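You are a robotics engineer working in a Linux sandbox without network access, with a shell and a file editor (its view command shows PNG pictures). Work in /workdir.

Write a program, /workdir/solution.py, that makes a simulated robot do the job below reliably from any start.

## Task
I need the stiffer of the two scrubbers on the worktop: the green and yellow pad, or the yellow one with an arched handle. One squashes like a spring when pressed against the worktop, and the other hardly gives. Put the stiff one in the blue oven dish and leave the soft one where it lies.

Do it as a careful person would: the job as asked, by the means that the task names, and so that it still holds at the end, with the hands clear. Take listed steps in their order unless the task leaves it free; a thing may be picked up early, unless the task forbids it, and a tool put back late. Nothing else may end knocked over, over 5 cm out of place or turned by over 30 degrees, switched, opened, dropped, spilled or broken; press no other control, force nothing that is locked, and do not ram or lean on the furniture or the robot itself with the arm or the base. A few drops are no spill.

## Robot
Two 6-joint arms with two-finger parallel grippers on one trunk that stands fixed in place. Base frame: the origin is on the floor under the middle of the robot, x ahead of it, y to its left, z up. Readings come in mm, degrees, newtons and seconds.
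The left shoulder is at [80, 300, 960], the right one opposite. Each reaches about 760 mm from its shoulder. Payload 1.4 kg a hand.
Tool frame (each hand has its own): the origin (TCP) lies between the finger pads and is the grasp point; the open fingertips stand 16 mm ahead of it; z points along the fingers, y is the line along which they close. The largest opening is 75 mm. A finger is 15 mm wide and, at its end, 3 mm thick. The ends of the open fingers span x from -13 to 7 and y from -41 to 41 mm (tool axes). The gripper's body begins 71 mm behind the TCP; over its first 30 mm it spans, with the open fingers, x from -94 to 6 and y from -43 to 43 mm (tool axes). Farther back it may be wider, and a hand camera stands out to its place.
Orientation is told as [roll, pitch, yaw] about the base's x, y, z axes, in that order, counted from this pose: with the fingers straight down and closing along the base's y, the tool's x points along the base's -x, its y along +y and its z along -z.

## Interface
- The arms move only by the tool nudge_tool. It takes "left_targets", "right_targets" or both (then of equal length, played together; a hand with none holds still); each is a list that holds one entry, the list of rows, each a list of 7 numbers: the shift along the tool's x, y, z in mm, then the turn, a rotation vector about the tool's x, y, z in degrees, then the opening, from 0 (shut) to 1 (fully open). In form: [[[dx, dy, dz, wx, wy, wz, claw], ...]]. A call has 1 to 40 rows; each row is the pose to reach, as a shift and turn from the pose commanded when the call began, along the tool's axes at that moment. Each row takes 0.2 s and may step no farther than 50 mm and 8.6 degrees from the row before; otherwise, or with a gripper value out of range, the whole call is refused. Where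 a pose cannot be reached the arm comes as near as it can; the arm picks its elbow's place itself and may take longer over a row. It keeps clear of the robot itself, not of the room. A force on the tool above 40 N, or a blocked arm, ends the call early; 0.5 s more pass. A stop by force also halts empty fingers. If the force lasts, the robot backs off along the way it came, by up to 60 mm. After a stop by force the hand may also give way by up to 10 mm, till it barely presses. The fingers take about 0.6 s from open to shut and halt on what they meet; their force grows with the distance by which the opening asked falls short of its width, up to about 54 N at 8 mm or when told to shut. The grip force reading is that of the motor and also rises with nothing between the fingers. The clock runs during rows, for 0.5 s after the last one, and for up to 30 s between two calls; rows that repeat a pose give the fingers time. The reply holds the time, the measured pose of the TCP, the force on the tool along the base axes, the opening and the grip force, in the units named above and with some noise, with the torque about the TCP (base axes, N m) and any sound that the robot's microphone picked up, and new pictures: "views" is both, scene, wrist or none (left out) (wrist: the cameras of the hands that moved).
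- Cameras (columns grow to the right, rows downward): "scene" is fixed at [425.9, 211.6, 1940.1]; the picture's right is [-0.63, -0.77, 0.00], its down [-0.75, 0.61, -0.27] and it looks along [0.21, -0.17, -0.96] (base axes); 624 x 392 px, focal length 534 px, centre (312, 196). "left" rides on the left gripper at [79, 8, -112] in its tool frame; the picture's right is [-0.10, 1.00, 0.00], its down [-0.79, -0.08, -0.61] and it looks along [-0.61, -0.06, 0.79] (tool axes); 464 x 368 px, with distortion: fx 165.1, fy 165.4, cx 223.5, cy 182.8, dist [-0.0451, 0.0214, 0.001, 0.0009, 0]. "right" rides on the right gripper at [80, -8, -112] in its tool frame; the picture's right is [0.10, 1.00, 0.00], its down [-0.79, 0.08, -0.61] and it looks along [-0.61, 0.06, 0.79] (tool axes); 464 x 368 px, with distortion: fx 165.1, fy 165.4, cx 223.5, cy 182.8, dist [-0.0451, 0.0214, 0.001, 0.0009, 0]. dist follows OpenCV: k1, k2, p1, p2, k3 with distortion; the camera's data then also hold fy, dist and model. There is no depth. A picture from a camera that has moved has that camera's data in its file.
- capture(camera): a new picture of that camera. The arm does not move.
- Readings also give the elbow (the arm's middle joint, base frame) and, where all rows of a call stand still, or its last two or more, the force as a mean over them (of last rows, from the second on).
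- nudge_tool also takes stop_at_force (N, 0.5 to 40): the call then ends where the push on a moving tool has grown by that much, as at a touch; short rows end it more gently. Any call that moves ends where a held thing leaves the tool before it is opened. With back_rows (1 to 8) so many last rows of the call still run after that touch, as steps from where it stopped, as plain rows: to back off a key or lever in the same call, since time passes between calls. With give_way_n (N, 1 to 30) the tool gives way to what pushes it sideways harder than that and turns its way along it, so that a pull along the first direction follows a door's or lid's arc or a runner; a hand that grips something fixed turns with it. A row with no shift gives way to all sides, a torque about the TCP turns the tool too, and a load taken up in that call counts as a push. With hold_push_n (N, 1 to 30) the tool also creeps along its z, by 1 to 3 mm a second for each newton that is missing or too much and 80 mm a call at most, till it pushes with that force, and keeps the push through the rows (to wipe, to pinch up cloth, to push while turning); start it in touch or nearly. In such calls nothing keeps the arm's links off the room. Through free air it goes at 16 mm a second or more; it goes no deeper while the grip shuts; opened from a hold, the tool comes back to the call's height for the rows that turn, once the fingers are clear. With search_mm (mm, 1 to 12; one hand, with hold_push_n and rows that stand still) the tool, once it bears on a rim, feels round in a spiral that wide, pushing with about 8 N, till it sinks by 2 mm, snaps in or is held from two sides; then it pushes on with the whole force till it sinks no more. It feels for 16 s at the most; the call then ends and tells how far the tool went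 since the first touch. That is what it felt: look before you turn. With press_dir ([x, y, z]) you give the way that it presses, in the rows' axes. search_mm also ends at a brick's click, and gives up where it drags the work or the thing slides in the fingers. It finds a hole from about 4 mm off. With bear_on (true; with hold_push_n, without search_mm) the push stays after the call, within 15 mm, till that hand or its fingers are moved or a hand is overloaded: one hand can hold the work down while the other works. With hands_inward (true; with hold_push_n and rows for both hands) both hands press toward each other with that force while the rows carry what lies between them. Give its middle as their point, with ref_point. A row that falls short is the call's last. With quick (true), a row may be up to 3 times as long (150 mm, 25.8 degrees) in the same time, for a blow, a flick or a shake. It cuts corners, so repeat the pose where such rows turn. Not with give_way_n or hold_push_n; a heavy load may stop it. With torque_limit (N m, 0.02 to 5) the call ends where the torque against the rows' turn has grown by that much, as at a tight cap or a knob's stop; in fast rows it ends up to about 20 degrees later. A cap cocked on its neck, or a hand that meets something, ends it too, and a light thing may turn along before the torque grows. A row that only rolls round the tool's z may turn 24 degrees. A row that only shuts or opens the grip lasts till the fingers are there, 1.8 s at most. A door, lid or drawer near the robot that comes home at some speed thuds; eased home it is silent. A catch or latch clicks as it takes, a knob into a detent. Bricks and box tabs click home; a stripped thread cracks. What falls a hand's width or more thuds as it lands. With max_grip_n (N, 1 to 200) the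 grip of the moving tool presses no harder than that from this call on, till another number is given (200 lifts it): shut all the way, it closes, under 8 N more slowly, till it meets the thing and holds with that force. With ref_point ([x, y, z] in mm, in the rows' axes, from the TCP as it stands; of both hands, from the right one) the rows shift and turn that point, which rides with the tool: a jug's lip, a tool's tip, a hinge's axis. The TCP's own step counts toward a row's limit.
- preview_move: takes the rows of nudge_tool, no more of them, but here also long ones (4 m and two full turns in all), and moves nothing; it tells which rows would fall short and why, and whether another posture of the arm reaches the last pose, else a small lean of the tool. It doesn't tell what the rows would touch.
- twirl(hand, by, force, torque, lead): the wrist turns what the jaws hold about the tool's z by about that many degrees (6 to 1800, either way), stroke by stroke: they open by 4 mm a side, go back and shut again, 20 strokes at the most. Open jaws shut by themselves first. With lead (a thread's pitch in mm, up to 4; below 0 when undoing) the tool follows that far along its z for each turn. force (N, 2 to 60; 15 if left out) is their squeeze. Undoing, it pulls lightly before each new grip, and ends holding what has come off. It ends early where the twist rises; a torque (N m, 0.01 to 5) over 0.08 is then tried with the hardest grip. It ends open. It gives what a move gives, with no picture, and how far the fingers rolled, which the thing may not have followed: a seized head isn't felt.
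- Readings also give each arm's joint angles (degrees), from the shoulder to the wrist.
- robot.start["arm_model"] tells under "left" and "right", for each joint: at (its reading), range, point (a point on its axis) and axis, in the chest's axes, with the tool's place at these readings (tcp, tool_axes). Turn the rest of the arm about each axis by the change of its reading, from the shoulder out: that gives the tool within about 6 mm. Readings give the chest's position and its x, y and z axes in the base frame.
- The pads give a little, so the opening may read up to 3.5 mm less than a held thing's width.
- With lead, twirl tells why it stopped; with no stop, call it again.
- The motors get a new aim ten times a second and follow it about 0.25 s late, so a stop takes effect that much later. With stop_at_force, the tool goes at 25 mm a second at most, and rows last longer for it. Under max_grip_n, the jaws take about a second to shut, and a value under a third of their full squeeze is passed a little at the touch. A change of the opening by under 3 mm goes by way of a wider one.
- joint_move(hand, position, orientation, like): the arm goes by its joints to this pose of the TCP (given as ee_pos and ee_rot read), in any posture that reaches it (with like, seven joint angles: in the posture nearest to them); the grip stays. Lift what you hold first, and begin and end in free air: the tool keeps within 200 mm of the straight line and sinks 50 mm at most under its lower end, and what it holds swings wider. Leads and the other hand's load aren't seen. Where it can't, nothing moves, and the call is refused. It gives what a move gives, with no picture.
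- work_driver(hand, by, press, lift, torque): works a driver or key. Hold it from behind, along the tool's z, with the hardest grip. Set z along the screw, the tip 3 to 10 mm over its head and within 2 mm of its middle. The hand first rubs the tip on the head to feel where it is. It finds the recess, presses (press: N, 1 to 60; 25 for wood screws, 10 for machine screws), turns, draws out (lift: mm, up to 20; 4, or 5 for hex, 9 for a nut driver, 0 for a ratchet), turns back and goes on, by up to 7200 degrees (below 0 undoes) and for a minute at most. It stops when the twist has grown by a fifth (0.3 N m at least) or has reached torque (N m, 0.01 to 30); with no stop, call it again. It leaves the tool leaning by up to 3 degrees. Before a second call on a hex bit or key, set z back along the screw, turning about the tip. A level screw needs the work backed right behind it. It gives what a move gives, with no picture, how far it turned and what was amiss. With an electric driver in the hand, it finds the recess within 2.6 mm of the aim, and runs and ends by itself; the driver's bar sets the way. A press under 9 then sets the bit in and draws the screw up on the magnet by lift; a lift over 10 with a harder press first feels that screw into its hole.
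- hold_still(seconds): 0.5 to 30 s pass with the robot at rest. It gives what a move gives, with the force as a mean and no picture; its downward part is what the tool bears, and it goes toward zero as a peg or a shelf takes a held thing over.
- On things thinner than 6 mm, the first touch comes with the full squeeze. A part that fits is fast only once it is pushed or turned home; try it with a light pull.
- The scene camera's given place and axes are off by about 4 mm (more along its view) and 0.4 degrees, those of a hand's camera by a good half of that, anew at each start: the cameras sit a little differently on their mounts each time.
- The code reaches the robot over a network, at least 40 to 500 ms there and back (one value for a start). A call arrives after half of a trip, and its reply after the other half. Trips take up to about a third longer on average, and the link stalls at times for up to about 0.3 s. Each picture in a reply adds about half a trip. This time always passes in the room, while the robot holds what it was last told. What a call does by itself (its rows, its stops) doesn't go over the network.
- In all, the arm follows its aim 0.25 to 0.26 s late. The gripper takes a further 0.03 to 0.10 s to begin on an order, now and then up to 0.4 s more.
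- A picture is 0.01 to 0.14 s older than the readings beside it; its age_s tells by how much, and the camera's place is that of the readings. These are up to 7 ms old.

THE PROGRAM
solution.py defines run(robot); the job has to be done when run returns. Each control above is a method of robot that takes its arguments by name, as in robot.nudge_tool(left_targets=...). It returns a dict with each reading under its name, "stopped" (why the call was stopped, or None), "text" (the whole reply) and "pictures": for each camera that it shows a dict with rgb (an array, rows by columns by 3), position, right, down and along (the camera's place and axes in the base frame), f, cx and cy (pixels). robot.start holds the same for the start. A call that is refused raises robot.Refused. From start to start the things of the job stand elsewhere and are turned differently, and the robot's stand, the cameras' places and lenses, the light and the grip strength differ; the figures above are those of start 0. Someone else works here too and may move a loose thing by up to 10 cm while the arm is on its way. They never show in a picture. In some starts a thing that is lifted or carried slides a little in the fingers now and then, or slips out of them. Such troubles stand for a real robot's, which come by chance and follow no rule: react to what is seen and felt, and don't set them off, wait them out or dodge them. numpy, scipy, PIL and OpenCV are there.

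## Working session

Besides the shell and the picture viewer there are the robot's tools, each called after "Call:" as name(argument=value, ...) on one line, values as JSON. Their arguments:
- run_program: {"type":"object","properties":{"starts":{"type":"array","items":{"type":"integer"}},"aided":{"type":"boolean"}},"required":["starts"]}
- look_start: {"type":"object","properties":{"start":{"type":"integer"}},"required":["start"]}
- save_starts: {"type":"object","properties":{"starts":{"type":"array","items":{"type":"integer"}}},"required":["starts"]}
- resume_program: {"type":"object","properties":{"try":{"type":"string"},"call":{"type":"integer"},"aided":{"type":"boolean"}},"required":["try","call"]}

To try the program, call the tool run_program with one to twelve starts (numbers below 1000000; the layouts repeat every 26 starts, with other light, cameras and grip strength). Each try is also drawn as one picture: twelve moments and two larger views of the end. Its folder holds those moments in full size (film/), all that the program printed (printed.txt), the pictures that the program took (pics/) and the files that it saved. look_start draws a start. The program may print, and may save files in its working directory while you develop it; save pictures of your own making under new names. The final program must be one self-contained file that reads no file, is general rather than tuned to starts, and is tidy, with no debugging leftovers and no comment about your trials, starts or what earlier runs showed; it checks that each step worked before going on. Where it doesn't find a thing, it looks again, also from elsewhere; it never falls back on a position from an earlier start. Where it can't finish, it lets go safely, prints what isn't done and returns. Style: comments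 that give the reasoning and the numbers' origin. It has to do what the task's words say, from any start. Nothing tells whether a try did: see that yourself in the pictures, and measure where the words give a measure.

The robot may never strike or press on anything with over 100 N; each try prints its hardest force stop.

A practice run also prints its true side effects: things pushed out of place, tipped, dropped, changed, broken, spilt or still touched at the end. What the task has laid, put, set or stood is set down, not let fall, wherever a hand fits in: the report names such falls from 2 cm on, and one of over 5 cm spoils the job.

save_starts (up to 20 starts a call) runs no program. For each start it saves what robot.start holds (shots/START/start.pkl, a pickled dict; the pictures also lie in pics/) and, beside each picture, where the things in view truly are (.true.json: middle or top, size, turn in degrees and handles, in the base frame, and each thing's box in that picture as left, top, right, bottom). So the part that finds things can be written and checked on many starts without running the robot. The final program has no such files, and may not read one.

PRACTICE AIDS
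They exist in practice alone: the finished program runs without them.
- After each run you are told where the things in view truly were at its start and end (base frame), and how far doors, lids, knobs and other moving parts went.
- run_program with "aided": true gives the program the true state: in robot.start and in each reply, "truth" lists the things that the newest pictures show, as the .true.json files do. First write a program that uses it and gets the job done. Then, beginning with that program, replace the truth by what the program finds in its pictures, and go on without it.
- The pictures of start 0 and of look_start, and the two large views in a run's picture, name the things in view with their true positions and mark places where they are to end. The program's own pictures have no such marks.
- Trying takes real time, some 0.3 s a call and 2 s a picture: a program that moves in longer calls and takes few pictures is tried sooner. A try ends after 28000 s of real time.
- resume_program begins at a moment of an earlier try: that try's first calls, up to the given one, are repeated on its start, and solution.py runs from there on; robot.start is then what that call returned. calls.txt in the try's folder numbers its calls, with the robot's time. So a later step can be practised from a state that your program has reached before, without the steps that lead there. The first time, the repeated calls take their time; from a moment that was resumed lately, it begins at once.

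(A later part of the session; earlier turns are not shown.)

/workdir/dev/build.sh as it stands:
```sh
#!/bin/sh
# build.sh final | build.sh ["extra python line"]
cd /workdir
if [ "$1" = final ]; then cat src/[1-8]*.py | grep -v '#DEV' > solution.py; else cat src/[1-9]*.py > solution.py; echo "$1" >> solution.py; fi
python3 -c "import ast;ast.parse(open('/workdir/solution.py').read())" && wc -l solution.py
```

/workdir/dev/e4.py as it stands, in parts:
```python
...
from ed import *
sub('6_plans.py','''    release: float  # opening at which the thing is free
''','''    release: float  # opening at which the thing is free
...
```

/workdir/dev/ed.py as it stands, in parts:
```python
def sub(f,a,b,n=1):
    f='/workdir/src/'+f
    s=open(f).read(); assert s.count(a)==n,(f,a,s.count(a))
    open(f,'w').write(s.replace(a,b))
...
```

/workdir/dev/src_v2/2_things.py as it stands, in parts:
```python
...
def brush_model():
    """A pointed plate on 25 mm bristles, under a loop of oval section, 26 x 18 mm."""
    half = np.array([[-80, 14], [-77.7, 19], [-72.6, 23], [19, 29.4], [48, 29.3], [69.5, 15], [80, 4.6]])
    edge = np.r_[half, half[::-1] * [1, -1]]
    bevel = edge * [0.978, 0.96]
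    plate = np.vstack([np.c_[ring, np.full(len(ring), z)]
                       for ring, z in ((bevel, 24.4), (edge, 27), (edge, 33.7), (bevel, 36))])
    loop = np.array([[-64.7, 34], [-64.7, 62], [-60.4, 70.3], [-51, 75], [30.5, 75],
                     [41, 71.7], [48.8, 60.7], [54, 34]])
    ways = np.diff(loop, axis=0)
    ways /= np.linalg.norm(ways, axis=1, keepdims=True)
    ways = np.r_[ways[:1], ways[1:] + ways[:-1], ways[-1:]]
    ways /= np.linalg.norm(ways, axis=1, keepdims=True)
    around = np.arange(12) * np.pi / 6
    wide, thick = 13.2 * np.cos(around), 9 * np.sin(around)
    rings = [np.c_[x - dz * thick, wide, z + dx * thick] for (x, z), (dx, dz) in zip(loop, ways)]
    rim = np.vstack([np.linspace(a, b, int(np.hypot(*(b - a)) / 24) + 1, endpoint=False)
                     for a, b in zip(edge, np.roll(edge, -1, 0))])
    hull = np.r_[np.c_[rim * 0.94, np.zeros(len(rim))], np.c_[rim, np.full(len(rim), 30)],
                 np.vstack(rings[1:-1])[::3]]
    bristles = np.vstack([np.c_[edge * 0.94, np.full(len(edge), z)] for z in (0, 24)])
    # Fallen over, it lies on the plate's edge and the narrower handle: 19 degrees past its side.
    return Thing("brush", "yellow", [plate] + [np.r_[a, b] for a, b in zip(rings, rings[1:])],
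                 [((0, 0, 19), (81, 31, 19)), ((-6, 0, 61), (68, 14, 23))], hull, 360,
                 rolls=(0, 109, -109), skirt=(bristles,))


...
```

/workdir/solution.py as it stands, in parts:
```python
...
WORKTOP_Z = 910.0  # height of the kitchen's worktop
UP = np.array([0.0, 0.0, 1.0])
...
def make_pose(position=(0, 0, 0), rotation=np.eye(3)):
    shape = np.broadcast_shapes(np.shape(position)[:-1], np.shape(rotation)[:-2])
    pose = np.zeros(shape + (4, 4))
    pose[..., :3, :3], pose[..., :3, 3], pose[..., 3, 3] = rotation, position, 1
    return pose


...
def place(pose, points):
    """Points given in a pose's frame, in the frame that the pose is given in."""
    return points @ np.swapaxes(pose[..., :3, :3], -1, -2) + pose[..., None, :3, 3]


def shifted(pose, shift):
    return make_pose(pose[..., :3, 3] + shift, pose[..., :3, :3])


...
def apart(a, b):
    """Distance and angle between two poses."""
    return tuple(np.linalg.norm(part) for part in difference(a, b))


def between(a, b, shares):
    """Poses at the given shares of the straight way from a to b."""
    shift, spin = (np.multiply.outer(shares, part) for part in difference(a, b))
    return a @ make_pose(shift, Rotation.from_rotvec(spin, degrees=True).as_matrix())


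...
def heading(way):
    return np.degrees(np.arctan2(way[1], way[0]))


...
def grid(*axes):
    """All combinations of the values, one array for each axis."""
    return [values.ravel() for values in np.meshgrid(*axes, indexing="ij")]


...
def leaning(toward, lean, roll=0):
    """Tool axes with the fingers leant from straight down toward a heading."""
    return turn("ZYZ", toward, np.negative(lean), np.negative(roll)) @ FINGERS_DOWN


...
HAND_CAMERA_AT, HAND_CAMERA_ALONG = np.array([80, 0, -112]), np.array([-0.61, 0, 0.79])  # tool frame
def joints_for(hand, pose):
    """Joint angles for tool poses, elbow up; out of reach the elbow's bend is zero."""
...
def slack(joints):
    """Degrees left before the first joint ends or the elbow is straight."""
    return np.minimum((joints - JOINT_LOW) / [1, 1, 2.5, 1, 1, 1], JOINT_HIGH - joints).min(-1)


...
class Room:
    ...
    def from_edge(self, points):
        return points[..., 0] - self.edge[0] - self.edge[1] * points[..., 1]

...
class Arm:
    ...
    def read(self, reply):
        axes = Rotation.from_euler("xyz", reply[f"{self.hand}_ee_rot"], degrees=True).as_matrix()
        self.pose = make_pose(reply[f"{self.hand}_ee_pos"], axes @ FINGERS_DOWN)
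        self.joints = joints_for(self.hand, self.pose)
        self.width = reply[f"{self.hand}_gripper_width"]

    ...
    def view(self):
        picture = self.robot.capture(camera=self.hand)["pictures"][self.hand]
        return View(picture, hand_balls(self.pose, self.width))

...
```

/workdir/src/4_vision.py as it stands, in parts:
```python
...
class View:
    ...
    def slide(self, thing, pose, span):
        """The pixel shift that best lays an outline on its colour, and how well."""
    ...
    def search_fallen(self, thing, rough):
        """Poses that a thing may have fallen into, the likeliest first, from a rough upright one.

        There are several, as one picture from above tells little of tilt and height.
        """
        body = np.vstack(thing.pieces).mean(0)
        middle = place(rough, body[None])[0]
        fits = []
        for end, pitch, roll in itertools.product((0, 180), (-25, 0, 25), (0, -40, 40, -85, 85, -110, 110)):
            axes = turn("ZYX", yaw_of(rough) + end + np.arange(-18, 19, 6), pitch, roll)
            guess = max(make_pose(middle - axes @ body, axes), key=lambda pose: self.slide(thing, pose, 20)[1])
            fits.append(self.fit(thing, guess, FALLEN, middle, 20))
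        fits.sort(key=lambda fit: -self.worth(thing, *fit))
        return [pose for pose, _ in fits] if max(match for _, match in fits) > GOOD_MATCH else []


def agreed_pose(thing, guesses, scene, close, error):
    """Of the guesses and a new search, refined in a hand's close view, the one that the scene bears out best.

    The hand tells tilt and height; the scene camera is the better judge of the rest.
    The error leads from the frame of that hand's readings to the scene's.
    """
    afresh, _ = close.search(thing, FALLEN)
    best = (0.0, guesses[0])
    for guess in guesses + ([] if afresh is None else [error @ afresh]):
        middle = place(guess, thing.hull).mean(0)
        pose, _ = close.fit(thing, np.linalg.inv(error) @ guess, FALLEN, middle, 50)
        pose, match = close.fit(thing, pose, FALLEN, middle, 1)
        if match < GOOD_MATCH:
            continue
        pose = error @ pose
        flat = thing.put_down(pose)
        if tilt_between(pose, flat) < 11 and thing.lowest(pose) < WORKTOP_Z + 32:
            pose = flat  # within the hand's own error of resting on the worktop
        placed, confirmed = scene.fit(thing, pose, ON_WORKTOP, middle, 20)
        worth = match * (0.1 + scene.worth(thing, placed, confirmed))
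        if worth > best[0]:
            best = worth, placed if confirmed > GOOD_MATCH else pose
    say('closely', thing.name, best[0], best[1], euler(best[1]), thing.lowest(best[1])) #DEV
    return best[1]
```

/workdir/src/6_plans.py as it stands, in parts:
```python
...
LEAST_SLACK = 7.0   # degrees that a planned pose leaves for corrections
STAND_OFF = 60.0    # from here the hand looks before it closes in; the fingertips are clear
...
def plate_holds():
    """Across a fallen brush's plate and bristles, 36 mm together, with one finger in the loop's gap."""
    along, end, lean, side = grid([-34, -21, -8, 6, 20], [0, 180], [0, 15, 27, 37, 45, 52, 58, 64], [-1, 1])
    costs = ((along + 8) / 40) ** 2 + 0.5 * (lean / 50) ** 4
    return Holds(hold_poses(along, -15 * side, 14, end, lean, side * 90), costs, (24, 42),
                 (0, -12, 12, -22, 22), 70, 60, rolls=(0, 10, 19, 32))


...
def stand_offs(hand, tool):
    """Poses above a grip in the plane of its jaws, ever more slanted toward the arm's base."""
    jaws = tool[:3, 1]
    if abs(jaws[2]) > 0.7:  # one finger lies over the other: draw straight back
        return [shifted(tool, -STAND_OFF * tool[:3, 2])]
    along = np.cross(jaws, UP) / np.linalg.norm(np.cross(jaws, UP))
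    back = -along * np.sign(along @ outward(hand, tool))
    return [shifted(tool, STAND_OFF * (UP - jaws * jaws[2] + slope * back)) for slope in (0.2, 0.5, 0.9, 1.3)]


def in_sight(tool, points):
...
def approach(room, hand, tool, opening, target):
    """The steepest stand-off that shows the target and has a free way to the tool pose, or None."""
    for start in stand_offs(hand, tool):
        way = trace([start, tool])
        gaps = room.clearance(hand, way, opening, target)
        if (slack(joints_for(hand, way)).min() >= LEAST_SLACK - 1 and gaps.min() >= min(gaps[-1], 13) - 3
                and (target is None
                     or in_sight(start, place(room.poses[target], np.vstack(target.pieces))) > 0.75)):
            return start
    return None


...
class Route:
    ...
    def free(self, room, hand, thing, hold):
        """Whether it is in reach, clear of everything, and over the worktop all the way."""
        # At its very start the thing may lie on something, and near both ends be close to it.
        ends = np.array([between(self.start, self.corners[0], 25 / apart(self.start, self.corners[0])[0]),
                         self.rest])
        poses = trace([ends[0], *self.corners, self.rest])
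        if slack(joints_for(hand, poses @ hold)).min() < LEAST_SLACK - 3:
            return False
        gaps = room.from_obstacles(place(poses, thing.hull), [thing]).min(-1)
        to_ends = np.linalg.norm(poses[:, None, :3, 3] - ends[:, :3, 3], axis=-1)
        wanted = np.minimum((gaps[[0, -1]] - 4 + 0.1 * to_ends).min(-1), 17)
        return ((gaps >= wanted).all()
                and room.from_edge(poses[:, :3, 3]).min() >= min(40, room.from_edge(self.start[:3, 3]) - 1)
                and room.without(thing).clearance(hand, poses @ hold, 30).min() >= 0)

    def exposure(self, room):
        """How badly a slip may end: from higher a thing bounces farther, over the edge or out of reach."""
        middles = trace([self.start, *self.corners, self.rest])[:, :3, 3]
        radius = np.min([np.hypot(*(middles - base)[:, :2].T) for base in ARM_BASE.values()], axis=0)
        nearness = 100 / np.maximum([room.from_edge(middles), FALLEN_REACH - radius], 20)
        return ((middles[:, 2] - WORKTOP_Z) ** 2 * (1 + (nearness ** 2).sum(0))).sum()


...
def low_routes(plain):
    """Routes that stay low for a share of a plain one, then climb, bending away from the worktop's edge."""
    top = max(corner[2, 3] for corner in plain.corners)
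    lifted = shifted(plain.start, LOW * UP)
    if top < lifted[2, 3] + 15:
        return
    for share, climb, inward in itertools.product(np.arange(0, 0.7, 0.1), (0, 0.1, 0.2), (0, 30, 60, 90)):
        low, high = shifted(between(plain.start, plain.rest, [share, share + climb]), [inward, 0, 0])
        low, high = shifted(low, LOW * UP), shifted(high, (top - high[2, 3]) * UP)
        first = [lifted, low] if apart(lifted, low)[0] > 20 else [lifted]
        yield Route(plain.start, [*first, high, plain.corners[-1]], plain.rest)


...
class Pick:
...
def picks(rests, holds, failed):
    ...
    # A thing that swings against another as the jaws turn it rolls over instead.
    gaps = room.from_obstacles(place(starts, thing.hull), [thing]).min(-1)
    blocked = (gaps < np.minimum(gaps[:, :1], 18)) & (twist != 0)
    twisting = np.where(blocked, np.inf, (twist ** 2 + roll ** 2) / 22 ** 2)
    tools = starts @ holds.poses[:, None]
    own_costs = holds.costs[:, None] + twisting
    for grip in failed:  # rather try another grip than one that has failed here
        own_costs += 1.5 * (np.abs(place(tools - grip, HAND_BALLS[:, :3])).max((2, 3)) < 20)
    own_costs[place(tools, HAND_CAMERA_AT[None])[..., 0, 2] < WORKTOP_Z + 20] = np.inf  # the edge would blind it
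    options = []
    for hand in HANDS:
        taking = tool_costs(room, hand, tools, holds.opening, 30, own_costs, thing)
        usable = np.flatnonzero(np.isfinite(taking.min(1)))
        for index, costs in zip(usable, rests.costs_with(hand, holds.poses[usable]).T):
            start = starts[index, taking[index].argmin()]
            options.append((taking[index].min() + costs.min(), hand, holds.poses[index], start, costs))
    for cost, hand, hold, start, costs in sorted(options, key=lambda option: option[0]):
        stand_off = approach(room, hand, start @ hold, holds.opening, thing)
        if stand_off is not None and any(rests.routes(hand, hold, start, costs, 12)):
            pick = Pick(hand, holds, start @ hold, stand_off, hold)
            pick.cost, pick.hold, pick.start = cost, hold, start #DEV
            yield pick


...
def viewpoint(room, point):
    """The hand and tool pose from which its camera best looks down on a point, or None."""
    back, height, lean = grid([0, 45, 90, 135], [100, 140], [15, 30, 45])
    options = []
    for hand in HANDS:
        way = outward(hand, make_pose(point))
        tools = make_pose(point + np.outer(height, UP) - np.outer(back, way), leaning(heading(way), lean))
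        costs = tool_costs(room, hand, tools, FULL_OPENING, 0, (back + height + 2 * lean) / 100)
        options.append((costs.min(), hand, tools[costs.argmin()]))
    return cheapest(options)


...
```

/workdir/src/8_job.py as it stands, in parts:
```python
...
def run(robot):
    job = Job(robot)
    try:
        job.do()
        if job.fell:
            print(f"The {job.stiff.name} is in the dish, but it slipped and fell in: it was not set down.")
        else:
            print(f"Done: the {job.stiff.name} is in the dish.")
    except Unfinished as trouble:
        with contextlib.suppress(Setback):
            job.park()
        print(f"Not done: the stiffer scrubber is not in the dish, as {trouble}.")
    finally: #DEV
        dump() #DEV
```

```bash
cd /workdir && grep -n -B2 -A3 'pick = Pick' src/6_plans.py && cat > dev/e5.py <<'EOF'
from ed import sub
sub('2_things.py','''    half = np.array([[-80, 14], [-77.7, 19], [-72.6, 23], [19, 29.4], [48, 29.3], [69.5, 15], [80, 4.6]])
''','''    half = np.array([[-80, 14], [-77.7, 19], [-72.6, 23], [19, 29.4], [48, 29.3],
                     [69.5, 15], [80, 4.6]])
''')
sub('4_vision.py','''        for end, pitch, roll in itertools.product((0, 180), (-25, 0, 25), (0, -40, 40, -85, 85, -110, 110)):
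''','''        rolls = (0, -40, 40, -85, 85, -110, 110)
        for end, pitch, roll in itertools.product((0, 180), (-25, 0, 25), rolls):
''')
sub('4_vision.py','''            guess = max(make_pose(middle - axes @ body, axes), key=lambda pose: self.slide(thing, pose, 20)[1])
''','''            guess = max(make_pose(middle - axes @ body, axes),
                        key=lambda pose: self.slide(thing, pose, 20)[1])
''')
sub('4_vision.py','''    """Of the guesses and a new search, refined in a hand's close view, the one that the scene bears out best.

    The hand tells tilt and height; the scene camera is the better judge of the rest.
''','''    """The pose that the scene bears out best, of the guesses and a new search in a hand's close view.

    The hand refines tilt and height; the scene camera is the better judge of the rest.
''')
sub('6_plans.py','''    along, end, lean, side = grid([-34, -21, -8, 6, 20], [0, 180], [0, 15, 27, 37, 45, 52, 58, 64], [-1, 1])
''','''    along, end, lean, side = grid([-34, -21, -8, 6, 20], [0, 180],
                                  [0, 15, 27, 37, 45, 52, 58, 64], [-1, 1])
''')
sub('6_plans.py','''    return [shifted(tool, STAND_OFF * (UP - jaws * jaws[2] + slope * back)) for slope in (0.2, 0.5, 0.9, 1.3)]
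''','''    return [shifted(tool, STAND_OFF * (UP - jaws * jaws[2] + slope * back))
            for slope in (0.2, 0.5, 0.9, 1.3)]
''')
sub('6_plans.py','''        if (slack(joints_for(hand, way)).min() >= LEAST_SLACK - 1 and gaps.min() >= min(gaps[-1], 13) - 3
''','''        if (slack(joints_for(hand, way)).min() >= LEAST_SLACK - 1
                and gaps.min() >= min(gaps[-1], 13) - 3
''')
sub('6_plans.py','''        ends = np.array([between(self.start, self.corners[0], 25 / apart(self.start, self.corners[0])[0]),
                         self.rest])
''','''        share = 25 / apart(self.start, self.corners[0])[0]
        ends = np.array([between(self.start, self.corners[0], share), self.rest])
''')
sub('6_plans.py','''        return ((gaps >= wanted).all()
                and room.from_edge(poses[:, :3, 3]).min() >= min(40, room.from_edge(self.start[:3, 3]) - 1)
''','''        inside = min(40, room.from_edge(self.start[:3, 3]) - 1)
        return ((gaps >= wanted).all() and room.from_edge(poses[:, :3, 3]).min() >= inside
''')
sub('6_plans.py','''"""How badly a slip may end: from higher a thing bounces farther, over the edge or out of reach."""''',
 '''"""How badly a slip may end: from higher a thing bounces farther, off the edge or from reach."""''')
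sub('6_plans.py','''"""Routes that stay low for a share of a plain one, then climb, bending away from the worktop's edge."""''',
 '''"""Routes that stay low for a share of a plain one, then climb, bending away from the edge."""''')
sub('6_plans.py','''    for share, climb, inward in itertools.product(np.arange(0, 0.7, 0.1), (0, 0.1, 0.2), (0, 30, 60, 90)):
''','''    for share, climb, inward in zip(*grid(np.arange(0, 0.7, 0.1), (0, 0.1, 0.2), (0, 30, 60, 90))):
''')
sub('6_plans.py','''    own_costs[place(tools, HAND_CAMERA_AT[None])[..., 0, 2] < WORKTOP_Z + 20] = np.inf  # the edge would blind it
''','''    # From as low as the worktop, its edge would blind the hand's camera.
    own_costs[place(tools, HAND_CAMERA_AT[None])[..., 0, 2] < WORKTOP_Z + 20] = np.inf
''')
sub('6_plans.py','''        tools = make_pose(point + np.outer(height, UP) - np.outer(back, way), leaning(heading(way), lean))
''','''        tools = make_pose(point + np.outer(height, UP) - np.outer(back, way),
                          leaning(heading(way), lean))
''')
sub('8_job.py','''            print(f"The {job.stiff.name} is in the dish, but it slipped and fell in: it was not set down.")
''','''            print(f"The {job.stiff.name} is in the dish, but it slipped in: it was not set down.")
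''')
EOF
cd dev && python3 e5.py && cd .. && dev/build.sh final && awk 'length>104 {print FNR": "$0}' solution.py
python3 - <<'EOF'
import ast,re,collections
s=open('/workdir/solution.py').read()
t=ast.parse(s)
defs=set()
for n in ast.walk(t):
    if isinstance(n,(ast.FunctionDef,ast.ClassDef)): defs.add(n.name)
    if isinstance(n,ast.Name) and isinstance(n.ctx,ast.Store): defs.add(n.id)
    if isinstance(n,ast.Attribute) and isinstance(n.ctx,ast.Store): defs.add(n.attr)
    if isinstance(n,ast.alias): defs.add(n.asname or n.name)
loads=collections.Counter()
for n in ast.walk(t):
    if isinstance(n,ast.Name) and isinstance(n.ctx,ast.Load): loads[n.id]+=1
    if isinstance(n,ast.Attribute) and isinstance(n.ctx,ast.Load): loads[n.attr]+=1
print([d for d in defs if not loads[d]])
for f in ast.walk(t):
    if isinstance(f,ast.FunctionDef):
        st={n.id for n in ast.walk(f) if isinstance(n,ast.Name) and isinstance(n.ctx,ast.Store)}|{a.arg for a in f.args.args}
        ld={n.id for n in ast.walk(f) if isinstance(n,ast.Name) and isinstance(n.ctx,ast.Load)}
        u=st-ld-{'_','self'}
        if u: print(f.name,u)
EOF
```

```text
282-        stand_off = approach(room, hand, start @ hold, holds.opening, thing)
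283-        if stand_off is not None and any(rests.routes(hand, hold, start, costs, 12)):
284:            pick = Pick(hand, holds, start @ hold, stand_off, hold)
285-            pick.cost, pick.hold, pick.start = cost, hold, start #DEV
286-            yield pick
287-
1506 solution.py
['_', '__init__', 'run']
picks {'cost'}
```

```bash
cd /workdir && cat > dev/e5.py <<'EOF'
from ed import sub
sub('6_plans.py','''    for cost, hand, hold, start, costs in sorted(options''','''    for _, hand, hold, start, costs in sorted(options''')
sub('6_plans.py','''            pick = Pick(hand, holds, start @ hold, stand_off, hold)
            pick.cost, pick.hold, pick.start = cost, hold, start #DEV
            yield pick
''','''            Pick.cost, Pick.start = _, start #DEV
            yield Pick(hand, holds, start @ hold, stand_off, hold)
''')
sub('8_job.py','''            print(f"The {job.stiff.name} is in the dish, but it slipped in: it was not set down.")
''','''            print(f"The {job.stiff.name} is in the dish, but was not set down: it slipped and fell in.")
''')
EOF
cd dev && python3 e5.py && cd .. && dev/build.sh final && awk 'length>104 {print FNR": "$0}' solution.py; grep -n -i 'DEV\|FORCE\[\|say(\|open(' solution.py; cp solution.py dev/solution_v3.py; cp -r src dev/src_v3; cat dev/res.sh
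```

```text
1505 solution.py
#!/bin/sh
# short log of runs: res.sh 013 5 7
n=$1; shift
for s in "$@"; do echo "== $s"; grep -v "survey pad\|survey dish\|others\|cheapest\|^press\|^before" /workdir/runs/${n}_start$s/say.txt | sed -n "${FROM:-1},\$p" | cut -c1-125 | head -${N:-40}; done
```

Call:
run_program(starts=[116,117,118,119,120,121,122,123,124,125,126,127])

```text
start 116: the program ran to its end; ended at 138 s after 67 calls; force stops 0; side effects: none; picture: runs/023_start116/film.png
truly, at the start (base frame, mm): scrubbing brush middle [698.0, -159.0, 952.0], turned -171.0 degrees; baking dish top [677.0, 255.0, 916.0], turned -87.0 degrees; oven dish middle [677.0, 255.0, 940.0], turned -87.0 degrees; pantry cupboard left door middle [544.0, -239.0, 483.0], turned to 0.0 degrees (shut 0.0, open 100.0)
truly, at the end (base frame, mm): scrubbing brush middle [662.0, 303.0, 958.0], turned 137.0 degrees; baking dish top [677.0, 255.0, 916.0], turned -87.0 degrees; oven dish middle [677.0, 255.0, 940.0], turned -87.0 degrees
truly, parts that move: pantry cupboard left door turns from 0 (shut) to 100 (open) degrees: 0 at the start, 0 to 0 on the way, 0 at the end; blender rotor turns from 0 (shut) to 360 (open) degrees: 0 at the start, 0 to 0 on the way, 0 at the end; front right burner knob turns from 0 (shut) to 245 (open) degrees: 230 at the start, 230 to 230 on the way, 230 at the end
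The brush gives 0.34 mm a newton: the brush is the stiffer.
Done: the brush is in the dish.

start 117: the program ran to its end; ended at 178 s after 77 calls; force stops 0; side effects: none; picture: runs/023_start117/film.png
truly, at the start (base frame, mm): scrubbing brush middle [578.0, -243.0, 952.0], turned 62.0 degrees; baking dish top [610.0, 293.0, 916.0], turned 90.0 degrees; oven dish middle [610.0, 293.0, 940.0], turned 90.0 degrees; pantry cupboard left door middle [494.0, -239.0, 483.0], turned to 0.0 degrees (shut 0.0, open 100.0); sponge middle [720.0, 33.0, 926.0]; spice jar middle [815.0, -280.0, 960.0], turned 110.0 degrees; lid middle [815.0, -280.0, 1004.0], turned 110.0 degrees; honey jar middle [800.0, 480.0, 958.0], turned 90.0 degrees; blender plug middle [830.0, 247.0, 978.0], turned 0.0 degrees
truly, at the end (base frame, mm): scrubbing brush middle [600.0, 259.0, 958.0], turned 54.0 degrees; baking dish top [610.0, 293.0, 916.0], turned 90.0 degrees; oven dish middle [610.0, 293.0, 940.0], turned 90.0 degrees
truly, parts that move: pantry cupboard left door turns from 0 (shut) to 100 (open) degrees: 0 at the start, 0 to 0 on the way, 0 at the end; blender rotor turns from 0 (shut) to 360 (open) degrees: 0 at the start, 0 to 0 on the way, 0 at the end; front right burner knob turns from 0 (shut) to 245 (open) degrees: 230 at the start, 230 to 230 on the way, 230 at the end
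The pad gives 2.45 mm a newton.
The brush gives 0.41 mm a newton: the brush is the stiffer.
Done: the brush is in the dish.

start 118: the program ran to its end; ended at 184 s after 84 calls; force stops 0; side effects: none; picture: runs/023_start118/film.png
truly, at the start (base frame, mm): scrubbing brush middle [576.0, -280.0, 952.0], turned 89.0 degrees; baking dish top [642.0, 267.0, 916.0], turned -92.0 degrees; oven dish middle [642.0, 267.0, 940.0], turned -92.0 degrees; sponge middle [724.0, -70.0, 926.0]; pantry cupboard left door middle [544.0, -239.0, 483.0], turned to 0.0 degrees (shut 0.0, open 100.0)
truly, at the end (base frame, mm): scrubbing brush middle [633.0, 312.0, 958.0], turned 139.0 degrees; baking dish top [642.0, 267.0, 916.0], turned -92.0 degrees; oven dish middle [642.0, 267.0, 940.0], turned -92.0 degrees
truly, parts that move: pantry cupboard left door turns from 0 (shut) to 100 (open) degrees: 0 at the start, 0 to 0 on the way, 0 at the end; blender rotor turns from 0 (shut) to 360 (open) degrees: 0 at the start, 0 to 0 on the way, 0 at the end; front right burner knob turns from 0 (shut) to 245 (open) degrees: 230 at the start, 230 to 230 on the way, 230 at the end; back right burner knob turns from 0 (shut) to 245 (open) degrees: 0 at the start, 0 to 0 on the way, 0 at the end; dial turns from 0 (shut) to 355 (open) degrees: 0 at the start, 0 to 0 on the way, 0 at the end
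The pad gives 3.23 mm a newton.
The brush gives 0.48 mm a newton: the brush is the stiffer.
Done: the brush is in the dish.

start 119: the program ran to its end; ended at 168 s after 78 calls; force stops 0; side effects: none; picture: runs/023_start119/film.png
truly, at the start (base frame, mm): scrubbing brush middle [633.0, -233.0, 952.0], turned -12.0 degrees; baking dish top [652.0, 268.0, 916.0], turned 84.0 degrees; oven dish middle [652.0, 268.0, 940.0], turned 84.0 degrees; pantry cupboard left door middle [544.0, -239.0, 483.0], turned to 0.0 degrees (shut 0.0, open 100.0)
truly, at the end (base frame, mm): scrubbing brush middle [654.0, 248.0, 958.0], turned 48.0 degrees; baking dish top [652.0, 268.0, 916.0], turned 84.0 degrees; oven dish middle [652.0, 268.0, 940.0], turned 84.0 degrees
truly, parts that move: pantry cupboard left door turns from 0 (shut) to 100 (open) degrees: 0 at the start, 0 to 0 on the way, 0 at the end; blender rotor turns from 0 (shut) to 360 (open) degrees: 0 at the start, 0 to 0 on the way, 0 at the end; front right burner knob turns from 0 (shut) to 245 (open) degrees: 230 at the start, 230 to 230 on the way, 230 at the end; back right burner knob turns from 0 (shut) to 245 (open) degrees: 0 at the start, 0 to 0 on the way, 0 at the end
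The pad gives 3.55 mm a newton.
The brush gives 0.42 mm a newton: the brush is the stiffer.
Done: the brush is in the dish.

start 120: the program ran to its end; ended at 129 s after 55 calls; force stops 0; side effects: none; picture: runs/023_start120/film.png
truly, at the start (base frame, mm): scrubbing brush middle [579.0, -267.0, 952.0], turned -143.0 degrees; baking dish top [624.0, 102.0, 916.0], turned 110.0 degrees; oven dish middle [624.0, 102.0, 940.0], turned 110.0 degrees; sponge middle [720.0, -183.0, 926.0]; pantry cupboard left door middle [494.0, -239.0, 483.0], turned to 0.0 degrees (shut 0.0, open 100.0); spice jar middle [815.0, -280.0, 960.0], turned 110.0 degrees; lid middle [815.0, -280.0, 1004.0], turned 110.0 degrees; honey jar middle [800.0, 480.0, 958.0], turned 90.0 degrees; blender plug middle [830.0, 247.0, 978.0], turned 0.0 degrees
truly, at the end (base frame, mm): scrubbing brush middle [638.0, 59.0, 958.0], turned -119.0 degrees; baking dish top [624.0, 102.0, 916.0], turned 110.0 degrees; oven dish middle [624.0, 102.0, 940.0], turned 110.0 degrees
truly, parts that move: pantry cupboard left door turns from 0 (shut) to 100 (open) degrees: 0 at the start, 0 to 0 on the way, 0 at the end; blender rotor turns from 0 (shut) to 360 (open) degrees: 0 at the start, 0 to 0 on the way, 0 at the end; front right burner knob turns from 0 (shut) to 245 (open) degrees: 230 at the start, 230 to 230 on the way, 230 at the end
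The pad gives 2.37 mm a newton.
Looking again: the brush is not where it was.
The brush gives 0.38 mm a newton: the brush is the stiffer.
Done: the brush is in the dish.

start 121: the program ran to its end; ended at 122 s after 64 calls; force stops 0; side effects: none; picture: runs/023_start121/film.png
truly, at the start (base frame, mm): scrubbing brush middle [640.0, -170.0, 952.0], turned 77.0 degrees; baking dish top [707.0, 262.0, 916.0], turned -84.0 degrees; oven dish middle [707.0, 262.0, 940.0], turned -84.0 degrees; pantry cupboard left door middle [594.0, -289.0, 483.0], turned to 0.0 degrees (shut 0.0, open 100.0)
truly, at the end (base frame, mm): scrubbing brush middle [704.0, 310.0, 958.0], turned -37.0 degrees; baking dish top [707.0, 262.0, 916.0], turned -84.0 degrees; oven dish middle [707.0, 262.0, 940.0], turned -84.0 degrees
truly, parts that move: pantry cupboard left door turns from 0 (shut) to 100 (open) degrees: 0 at the start, 0 to 0 on the way, 0 at the end; blender rotor turns from 0 (shut) to 360 (open) degrees: 0 at the start, 0 to 0 on the way, 0 at the end; dial turns from 0 (shut) to 355 (open) degrees: 0 at the start, 0 to 0 on the way, 0 at the end
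The brush gives 0.30 mm a newton: the brush is the stiffer.
Done: the brush is in the dish.

start 122: the program ran to its end; ended at 190 s after 82 calls; force stops 0; side effects: none; picture: runs/023_start122/film.png
truly, at the start (base frame, mm): scrubbing brush middle [733.0, -136.0, 952.0], turned -119.0 degrees; baking dish top [643.0, 414.0, 916.0], turned 98.0 degrees; oven dish middle [643.0, 414.0, 940.0], turned 98.0 degrees; sponge middle [770.0, 123.0, 926.0]; pantry cupboard left door middle [544.0, -239.0, 483.0], turned to 0.0 degrees (shut 0.0, open 100.0)
truly, at the end (base frame, mm): scrubbing brush middle [633.0, 373.0, 958.0], turned -119.0 degrees; baking dish top [643.0, 414.0, 916.0], turned 98.0 degrees; oven dish middle [643.0, 414.0, 940.0], turned 98.0 degrees
truly, parts that move: pantry cupboard left door turns from 0 (shut) to 100 (open) degrees: 0 at the start, 0 to 0 on the way, 0 at the end; blender rotor turns from 0 (shut) to 360 (open) degrees: 0 at the start, 0 to 0 on the way, 0 at the end; front right burner knob turns from 0 (shut) to 245 (open) degrees: 230 at the start, 230 to 230 on the way, 230 at the end; dial turns from 0 (shut) to 355 (open) degrees: 0 at the start, 0 to 0 on the way, 0 at the end
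The pad gives 1.98 mm a newton.
The brush gives 0.55 mm a newton: the brush is the stiffer.
Done: the brush is in the dish.

start 123: the program ran to its end; ended at 124 s after 47 calls; force stops 0; side effects: none; picture: runs/023_start123/film.png
truly, at the start (base frame, mm): scrubbing brush middle [593.0, -336.0, 952.0], turned 118.0 degrees; baking dish top [569.0, 195.0, 916.0], turned 89.0 degrees; oven dish middle [569.0, 195.0, 940.0], turned 89.0 degrees; pantry cupboard right door middle [494.0, -581.0, 483.0], turned to 0.0 degrees (shut 0.0, open 100.0)
truly, at the end (base frame, mm): scrubbing brush middle [536.0, 147.0, 958.0], turned -127.0 degrees; oven dish middle [569.0, 195.0, 940.0], turned 89.0 degrees
truly, parts that move: pantry cupboard right door turns from 0 (shut) to 100 (open) degrees: 0 at the start, 0 to 0 on the way, 0 at the end; blender rotor turns from 0 (shut) to 360 (open) degrees: 0 at the start, 0 to 0 on the way, 0 at the end; front right burner knob turns from 0 (shut) to 245 (open) degrees: 230 at the start, 230 to 230 on the way, 230 at the end; back right burner knob turns from 0 (shut) to 245 (open) degrees: 0 at the start, 0 to 0 on the way, 0 at the end
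The pad gives 2.18 mm a newton.
The brush gives 0.49 mm a newton: the brush is the stiffer.
Done: the brush is in the dish.

start 124: the program ran to its end; ended at 305 s after 136 calls; force stops 0; side effects: none; picture: runs/023_start124/film.png
truly, at the start (base frame, mm): scrubbing brush middle [681.0, -319.0, 952.0], turned 39.0 degrees; baking dish top [683.0, 207.0, 916.0], turned 71.0 degrees; oven dish middle [683.0, 207.0, 940.0], turned 71.0 degrees; sponge middle [770.0, -108.0, 926.0]; pantry cupboard left door middle [544.0, -189.0, 483.0], turned to 0.0 degrees (shut 0.0, open 100.0)
truly, at the end (base frame, mm): scrubbing brush middle [658.0, 155.0, 942.0], turned -15.0 degrees; baking dish top [683.0, 207.0, 916.0], turned 71.0 degrees; oven dish middle [683.0, 207.0, 940.0], turned 71.0 degrees
truly, parts that move: pantry cupboard left door turns from 0 (shut) to 100 (open) degrees: 0 at the start, 0 to 0 on the way, 0 at the end; blender rotor turns from 0 (shut) to 360 (open) degrees: 0 at the start, 0 to 0 on the way, 0 at the end; front right burner knob turns from 0 (shut) to 245 (open) degrees: 230 at the start, 230 to 230 on the way, 230 at the end; back right burner knob turns from 0 (shut) to 245 (open) degrees: 0 at the start, 0 to 0 on the way, 0 at the end
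The pad gives 1.84 mm a newton.
The brush gives 0.58 mm a newton: the brush is the stiffer.
Looking again: the right arm stopped in row 12 (right hand): the held thing left the tool; the commanded pose is now the measured one.
Looking again: the right arm stopped in row 11 (right hand): the held thing left the tool; the commanded pose is now the measured one.
Done: the brush is in the dish.

start 125: the program ran to its end; ended at 202 s after 76 calls; force stops 0; side effects: none; picture: runs/023_start125/film.png
truly, at the start (base frame, mm): scrubbing brush middle [613.0, -299.0, 952.0], turned 180.0 degrees; baking dish top [487.0, 168.0, 916.0], turned 7.0 degrees; oven dish middle [487.0, 168.0, 940.0], turned 7.0 degrees; blender plug middle [680.0, 347.0, 978.0], turned 0.0 degrees; front right burner knob middle [667.0, -415.0, 926.0], turned to 230.0 degrees (shut 0.0, open 245.0); lid middle [650.0, 580.0, 1002.0], turned 90.0 degrees; back right burner knob middle [667.0, -515.0, 926.0], turned to 0.0 degrees (shut 0.0, open 245.0)
truly, at the end (base frame, mm): scrubbing brush middle [461.0, 150.0, 958.0], turned -139.0 degrees; oven dish middle [487.0, 168.0, 940.0], turned 7.0 degrees; sponge middle [568.0, -124.0, 926.0]; blender plug middle [680.0, 347.0, 978.0], turned 0.0 degrees; front right burner knob middle [667.0, -415.0, 926.0], turned to 230.0 degrees (shut 0.0, open 245.0); lid middle [665.0, -180.0, 1004.0], turned 110.0 degrees; spice jar middle [665.0, -180.0, 960.0], turned 110.0 degrees; back right burner knob middle [667.0, -515.0, 926.0], turned to 0.0 degrees (shut 0.0, open 245.0); lid middle [650.0, 580.0, 1002.0], turned 90.0 degrees; honey jar middle [650.0, 580.0, 958.0], turned 90.0 degrees
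truly, parts that move: front right burner knob turns from 0 (shut) to 245 (open) degrees: 230 at the start, 230 to 230 on the way, 230 at the end; back right burner knob turns from 0 (shut) to 245 (open) degrees: 0 at the start, 0 to 0 on the way, 0 at the end; blender rotor turns from 0 (shut) to 360 (open) degrees: 0 at the start, 0 to 0 on the way, 0 at the end
The pad gives 2.01 mm a newton.
The brush gives 0.43 mm a newton: the brush is the stiffer.
Looking again: the right arm stopped in row 10 (right hand): the held thing left the tool; the commanded pose is now the measured one.
Looking again: the right arm stopped in row 9 (right hand): the held thing left the tool; the commanded pose is now the measured one.
Done: the brush is in the dish.

start 126: the program ran to its end; ended at 115 s after 56 calls; force stops 0; side effects: none; picture: runs/023_start126/film.png
truly, at the start (base frame, mm): scrubbing brush middle [710.0, -337.0, 952.0], turned -125.0 degrees; baking dish top [620.0, 84.0, 916.0], turned 86.0 degrees; oven dish middle [620.0, 84.0, 940.0], turned 86.0 degrees; sponge middle [770.0, -164.0, 926.0]; pantry cupboard left door middle [544.0, -189.0, 483.0], turned to 0.0 degrees (shut 0.0, open 100.0)
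truly, at the end (base frame, mm): scrubbing brush middle [606.0, 42.0, 958.0], turned -129.0 degrees; baking dish top [620.0, 84.0, 916.0], turned 86.0 degrees; oven dish middle [620.0, 84.0, 940.0], turned 86.0 degrees
truly, parts that move: pantry cupboard left door turns from 0 (shut) to 100 (open) degrees: 0 at the start, 0 to 0 on the way, 0 at the end; blender rotor turns from 0 (shut) to 360 (open) degrees: 0 at the start, 0 to 0 on the way, 0 at the end; front right burner knob turns from 0 (shut) to 245 (open) degrees: 230 at the start, 230 to 230 on the way, 230 at the end; back right burner knob turns from 0 (shut) to 245 (open) degrees: 0 at the start, 0 to 0 on the way, 0 at the end
The pad gives 2.24 mm a newton.
The brush gives 0.64 mm a newton: the brush is the stiffer.
Done: the brush is in the dish.

start 127: the program ran to its end; ended at 108 s after 49 calls; force stops 0; side effects: none; picture: runs/023_start127/film.png
truly, at the start (base frame, mm): scrubbing brush middle [606.0, -228.0, 952.0], turned 116.0 degrees; baking dish top [663.0, 159.0, 916.0], turned 68.0 degrees; oven dish middle [663.0, 159.0, 940.0], turned 68.0 degrees; sponge middle [770.0, -136.0, 926.0]; pantry cupboard left door middle [544.0, -239.0, 483.0], turned to 0.0 degrees (shut 0.0, open 100.0)
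truly, at the end (base frame, mm): scrubbing brush middle [629.0, 116.0, 958.0], turned -148.0 degrees; oven dish middle [663.0, 159.0, 940.0], turned 68.0 degrees
truly, parts that move: pantry cupboard left door turns from 0 (shut) to 100 (open) degrees: 0 at the start, 0 to 0 on the way, 0 at the end; blender rotor turns from 0 (shut) to 360 (open) degrees: 0 at the start, 0 to 0 on the way, 0 at the end; front right burner knob turns from 0 (shut) to 245 (open) degrees: 230 at the start, 230 to 230 on the way, 230 at the end
The pad gives 2.38 mm a newton.
The brush gives 0.40 mm a newton: the brush is the stiffer.
Done: the brush is in the dish.
```

View /workdir/runs/023_start124/film.png

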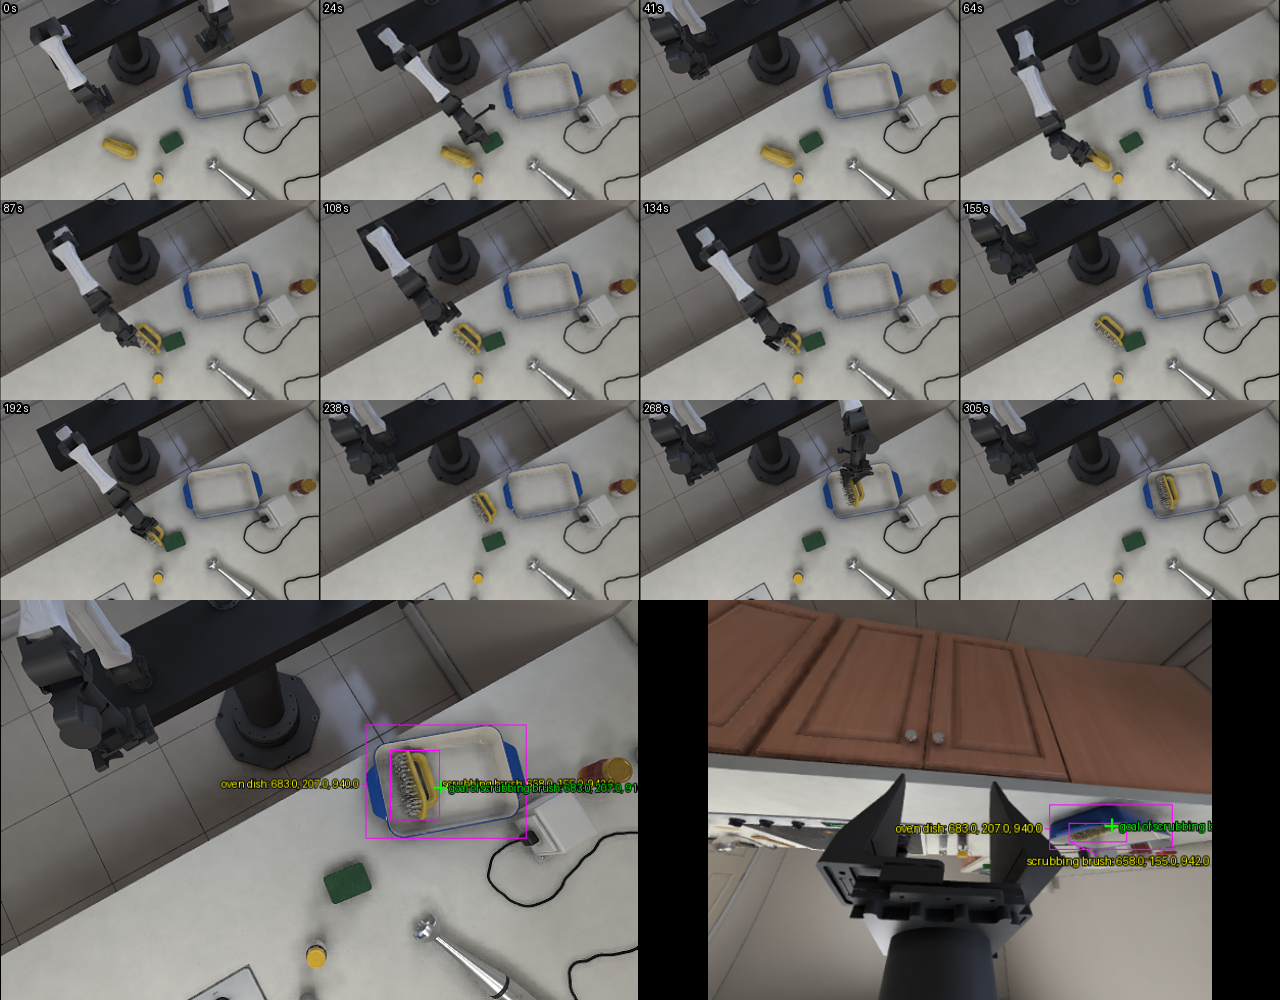

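View /workdir/runs/023_start125/film.png

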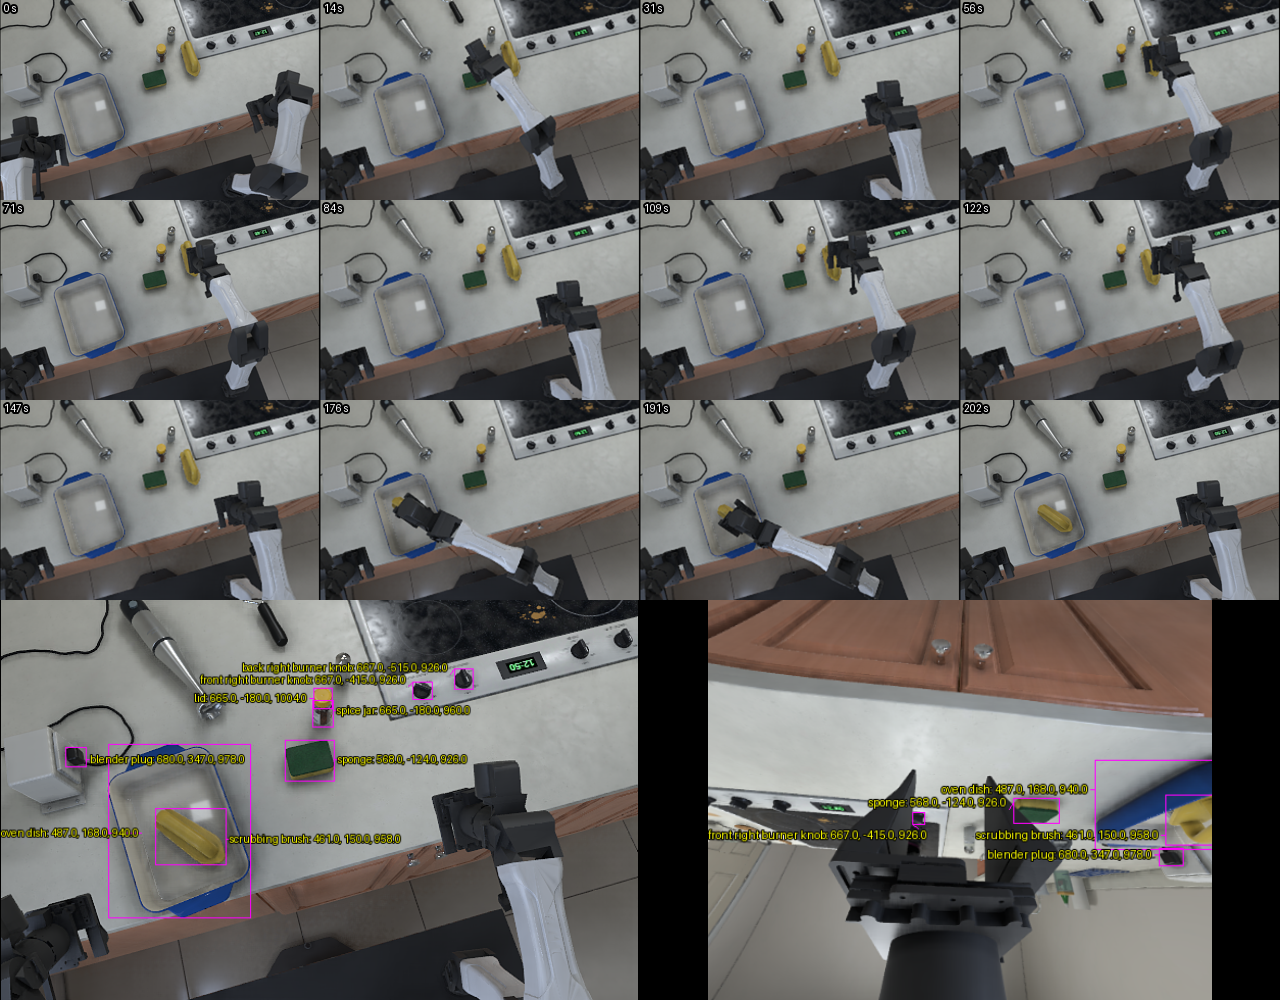

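```bash
cd /workdir && cmp solution.py dev/solution_v3.py && echo same && ls runs | tail -3
```

```text
same
023_start125
023_start126
023_start127
```

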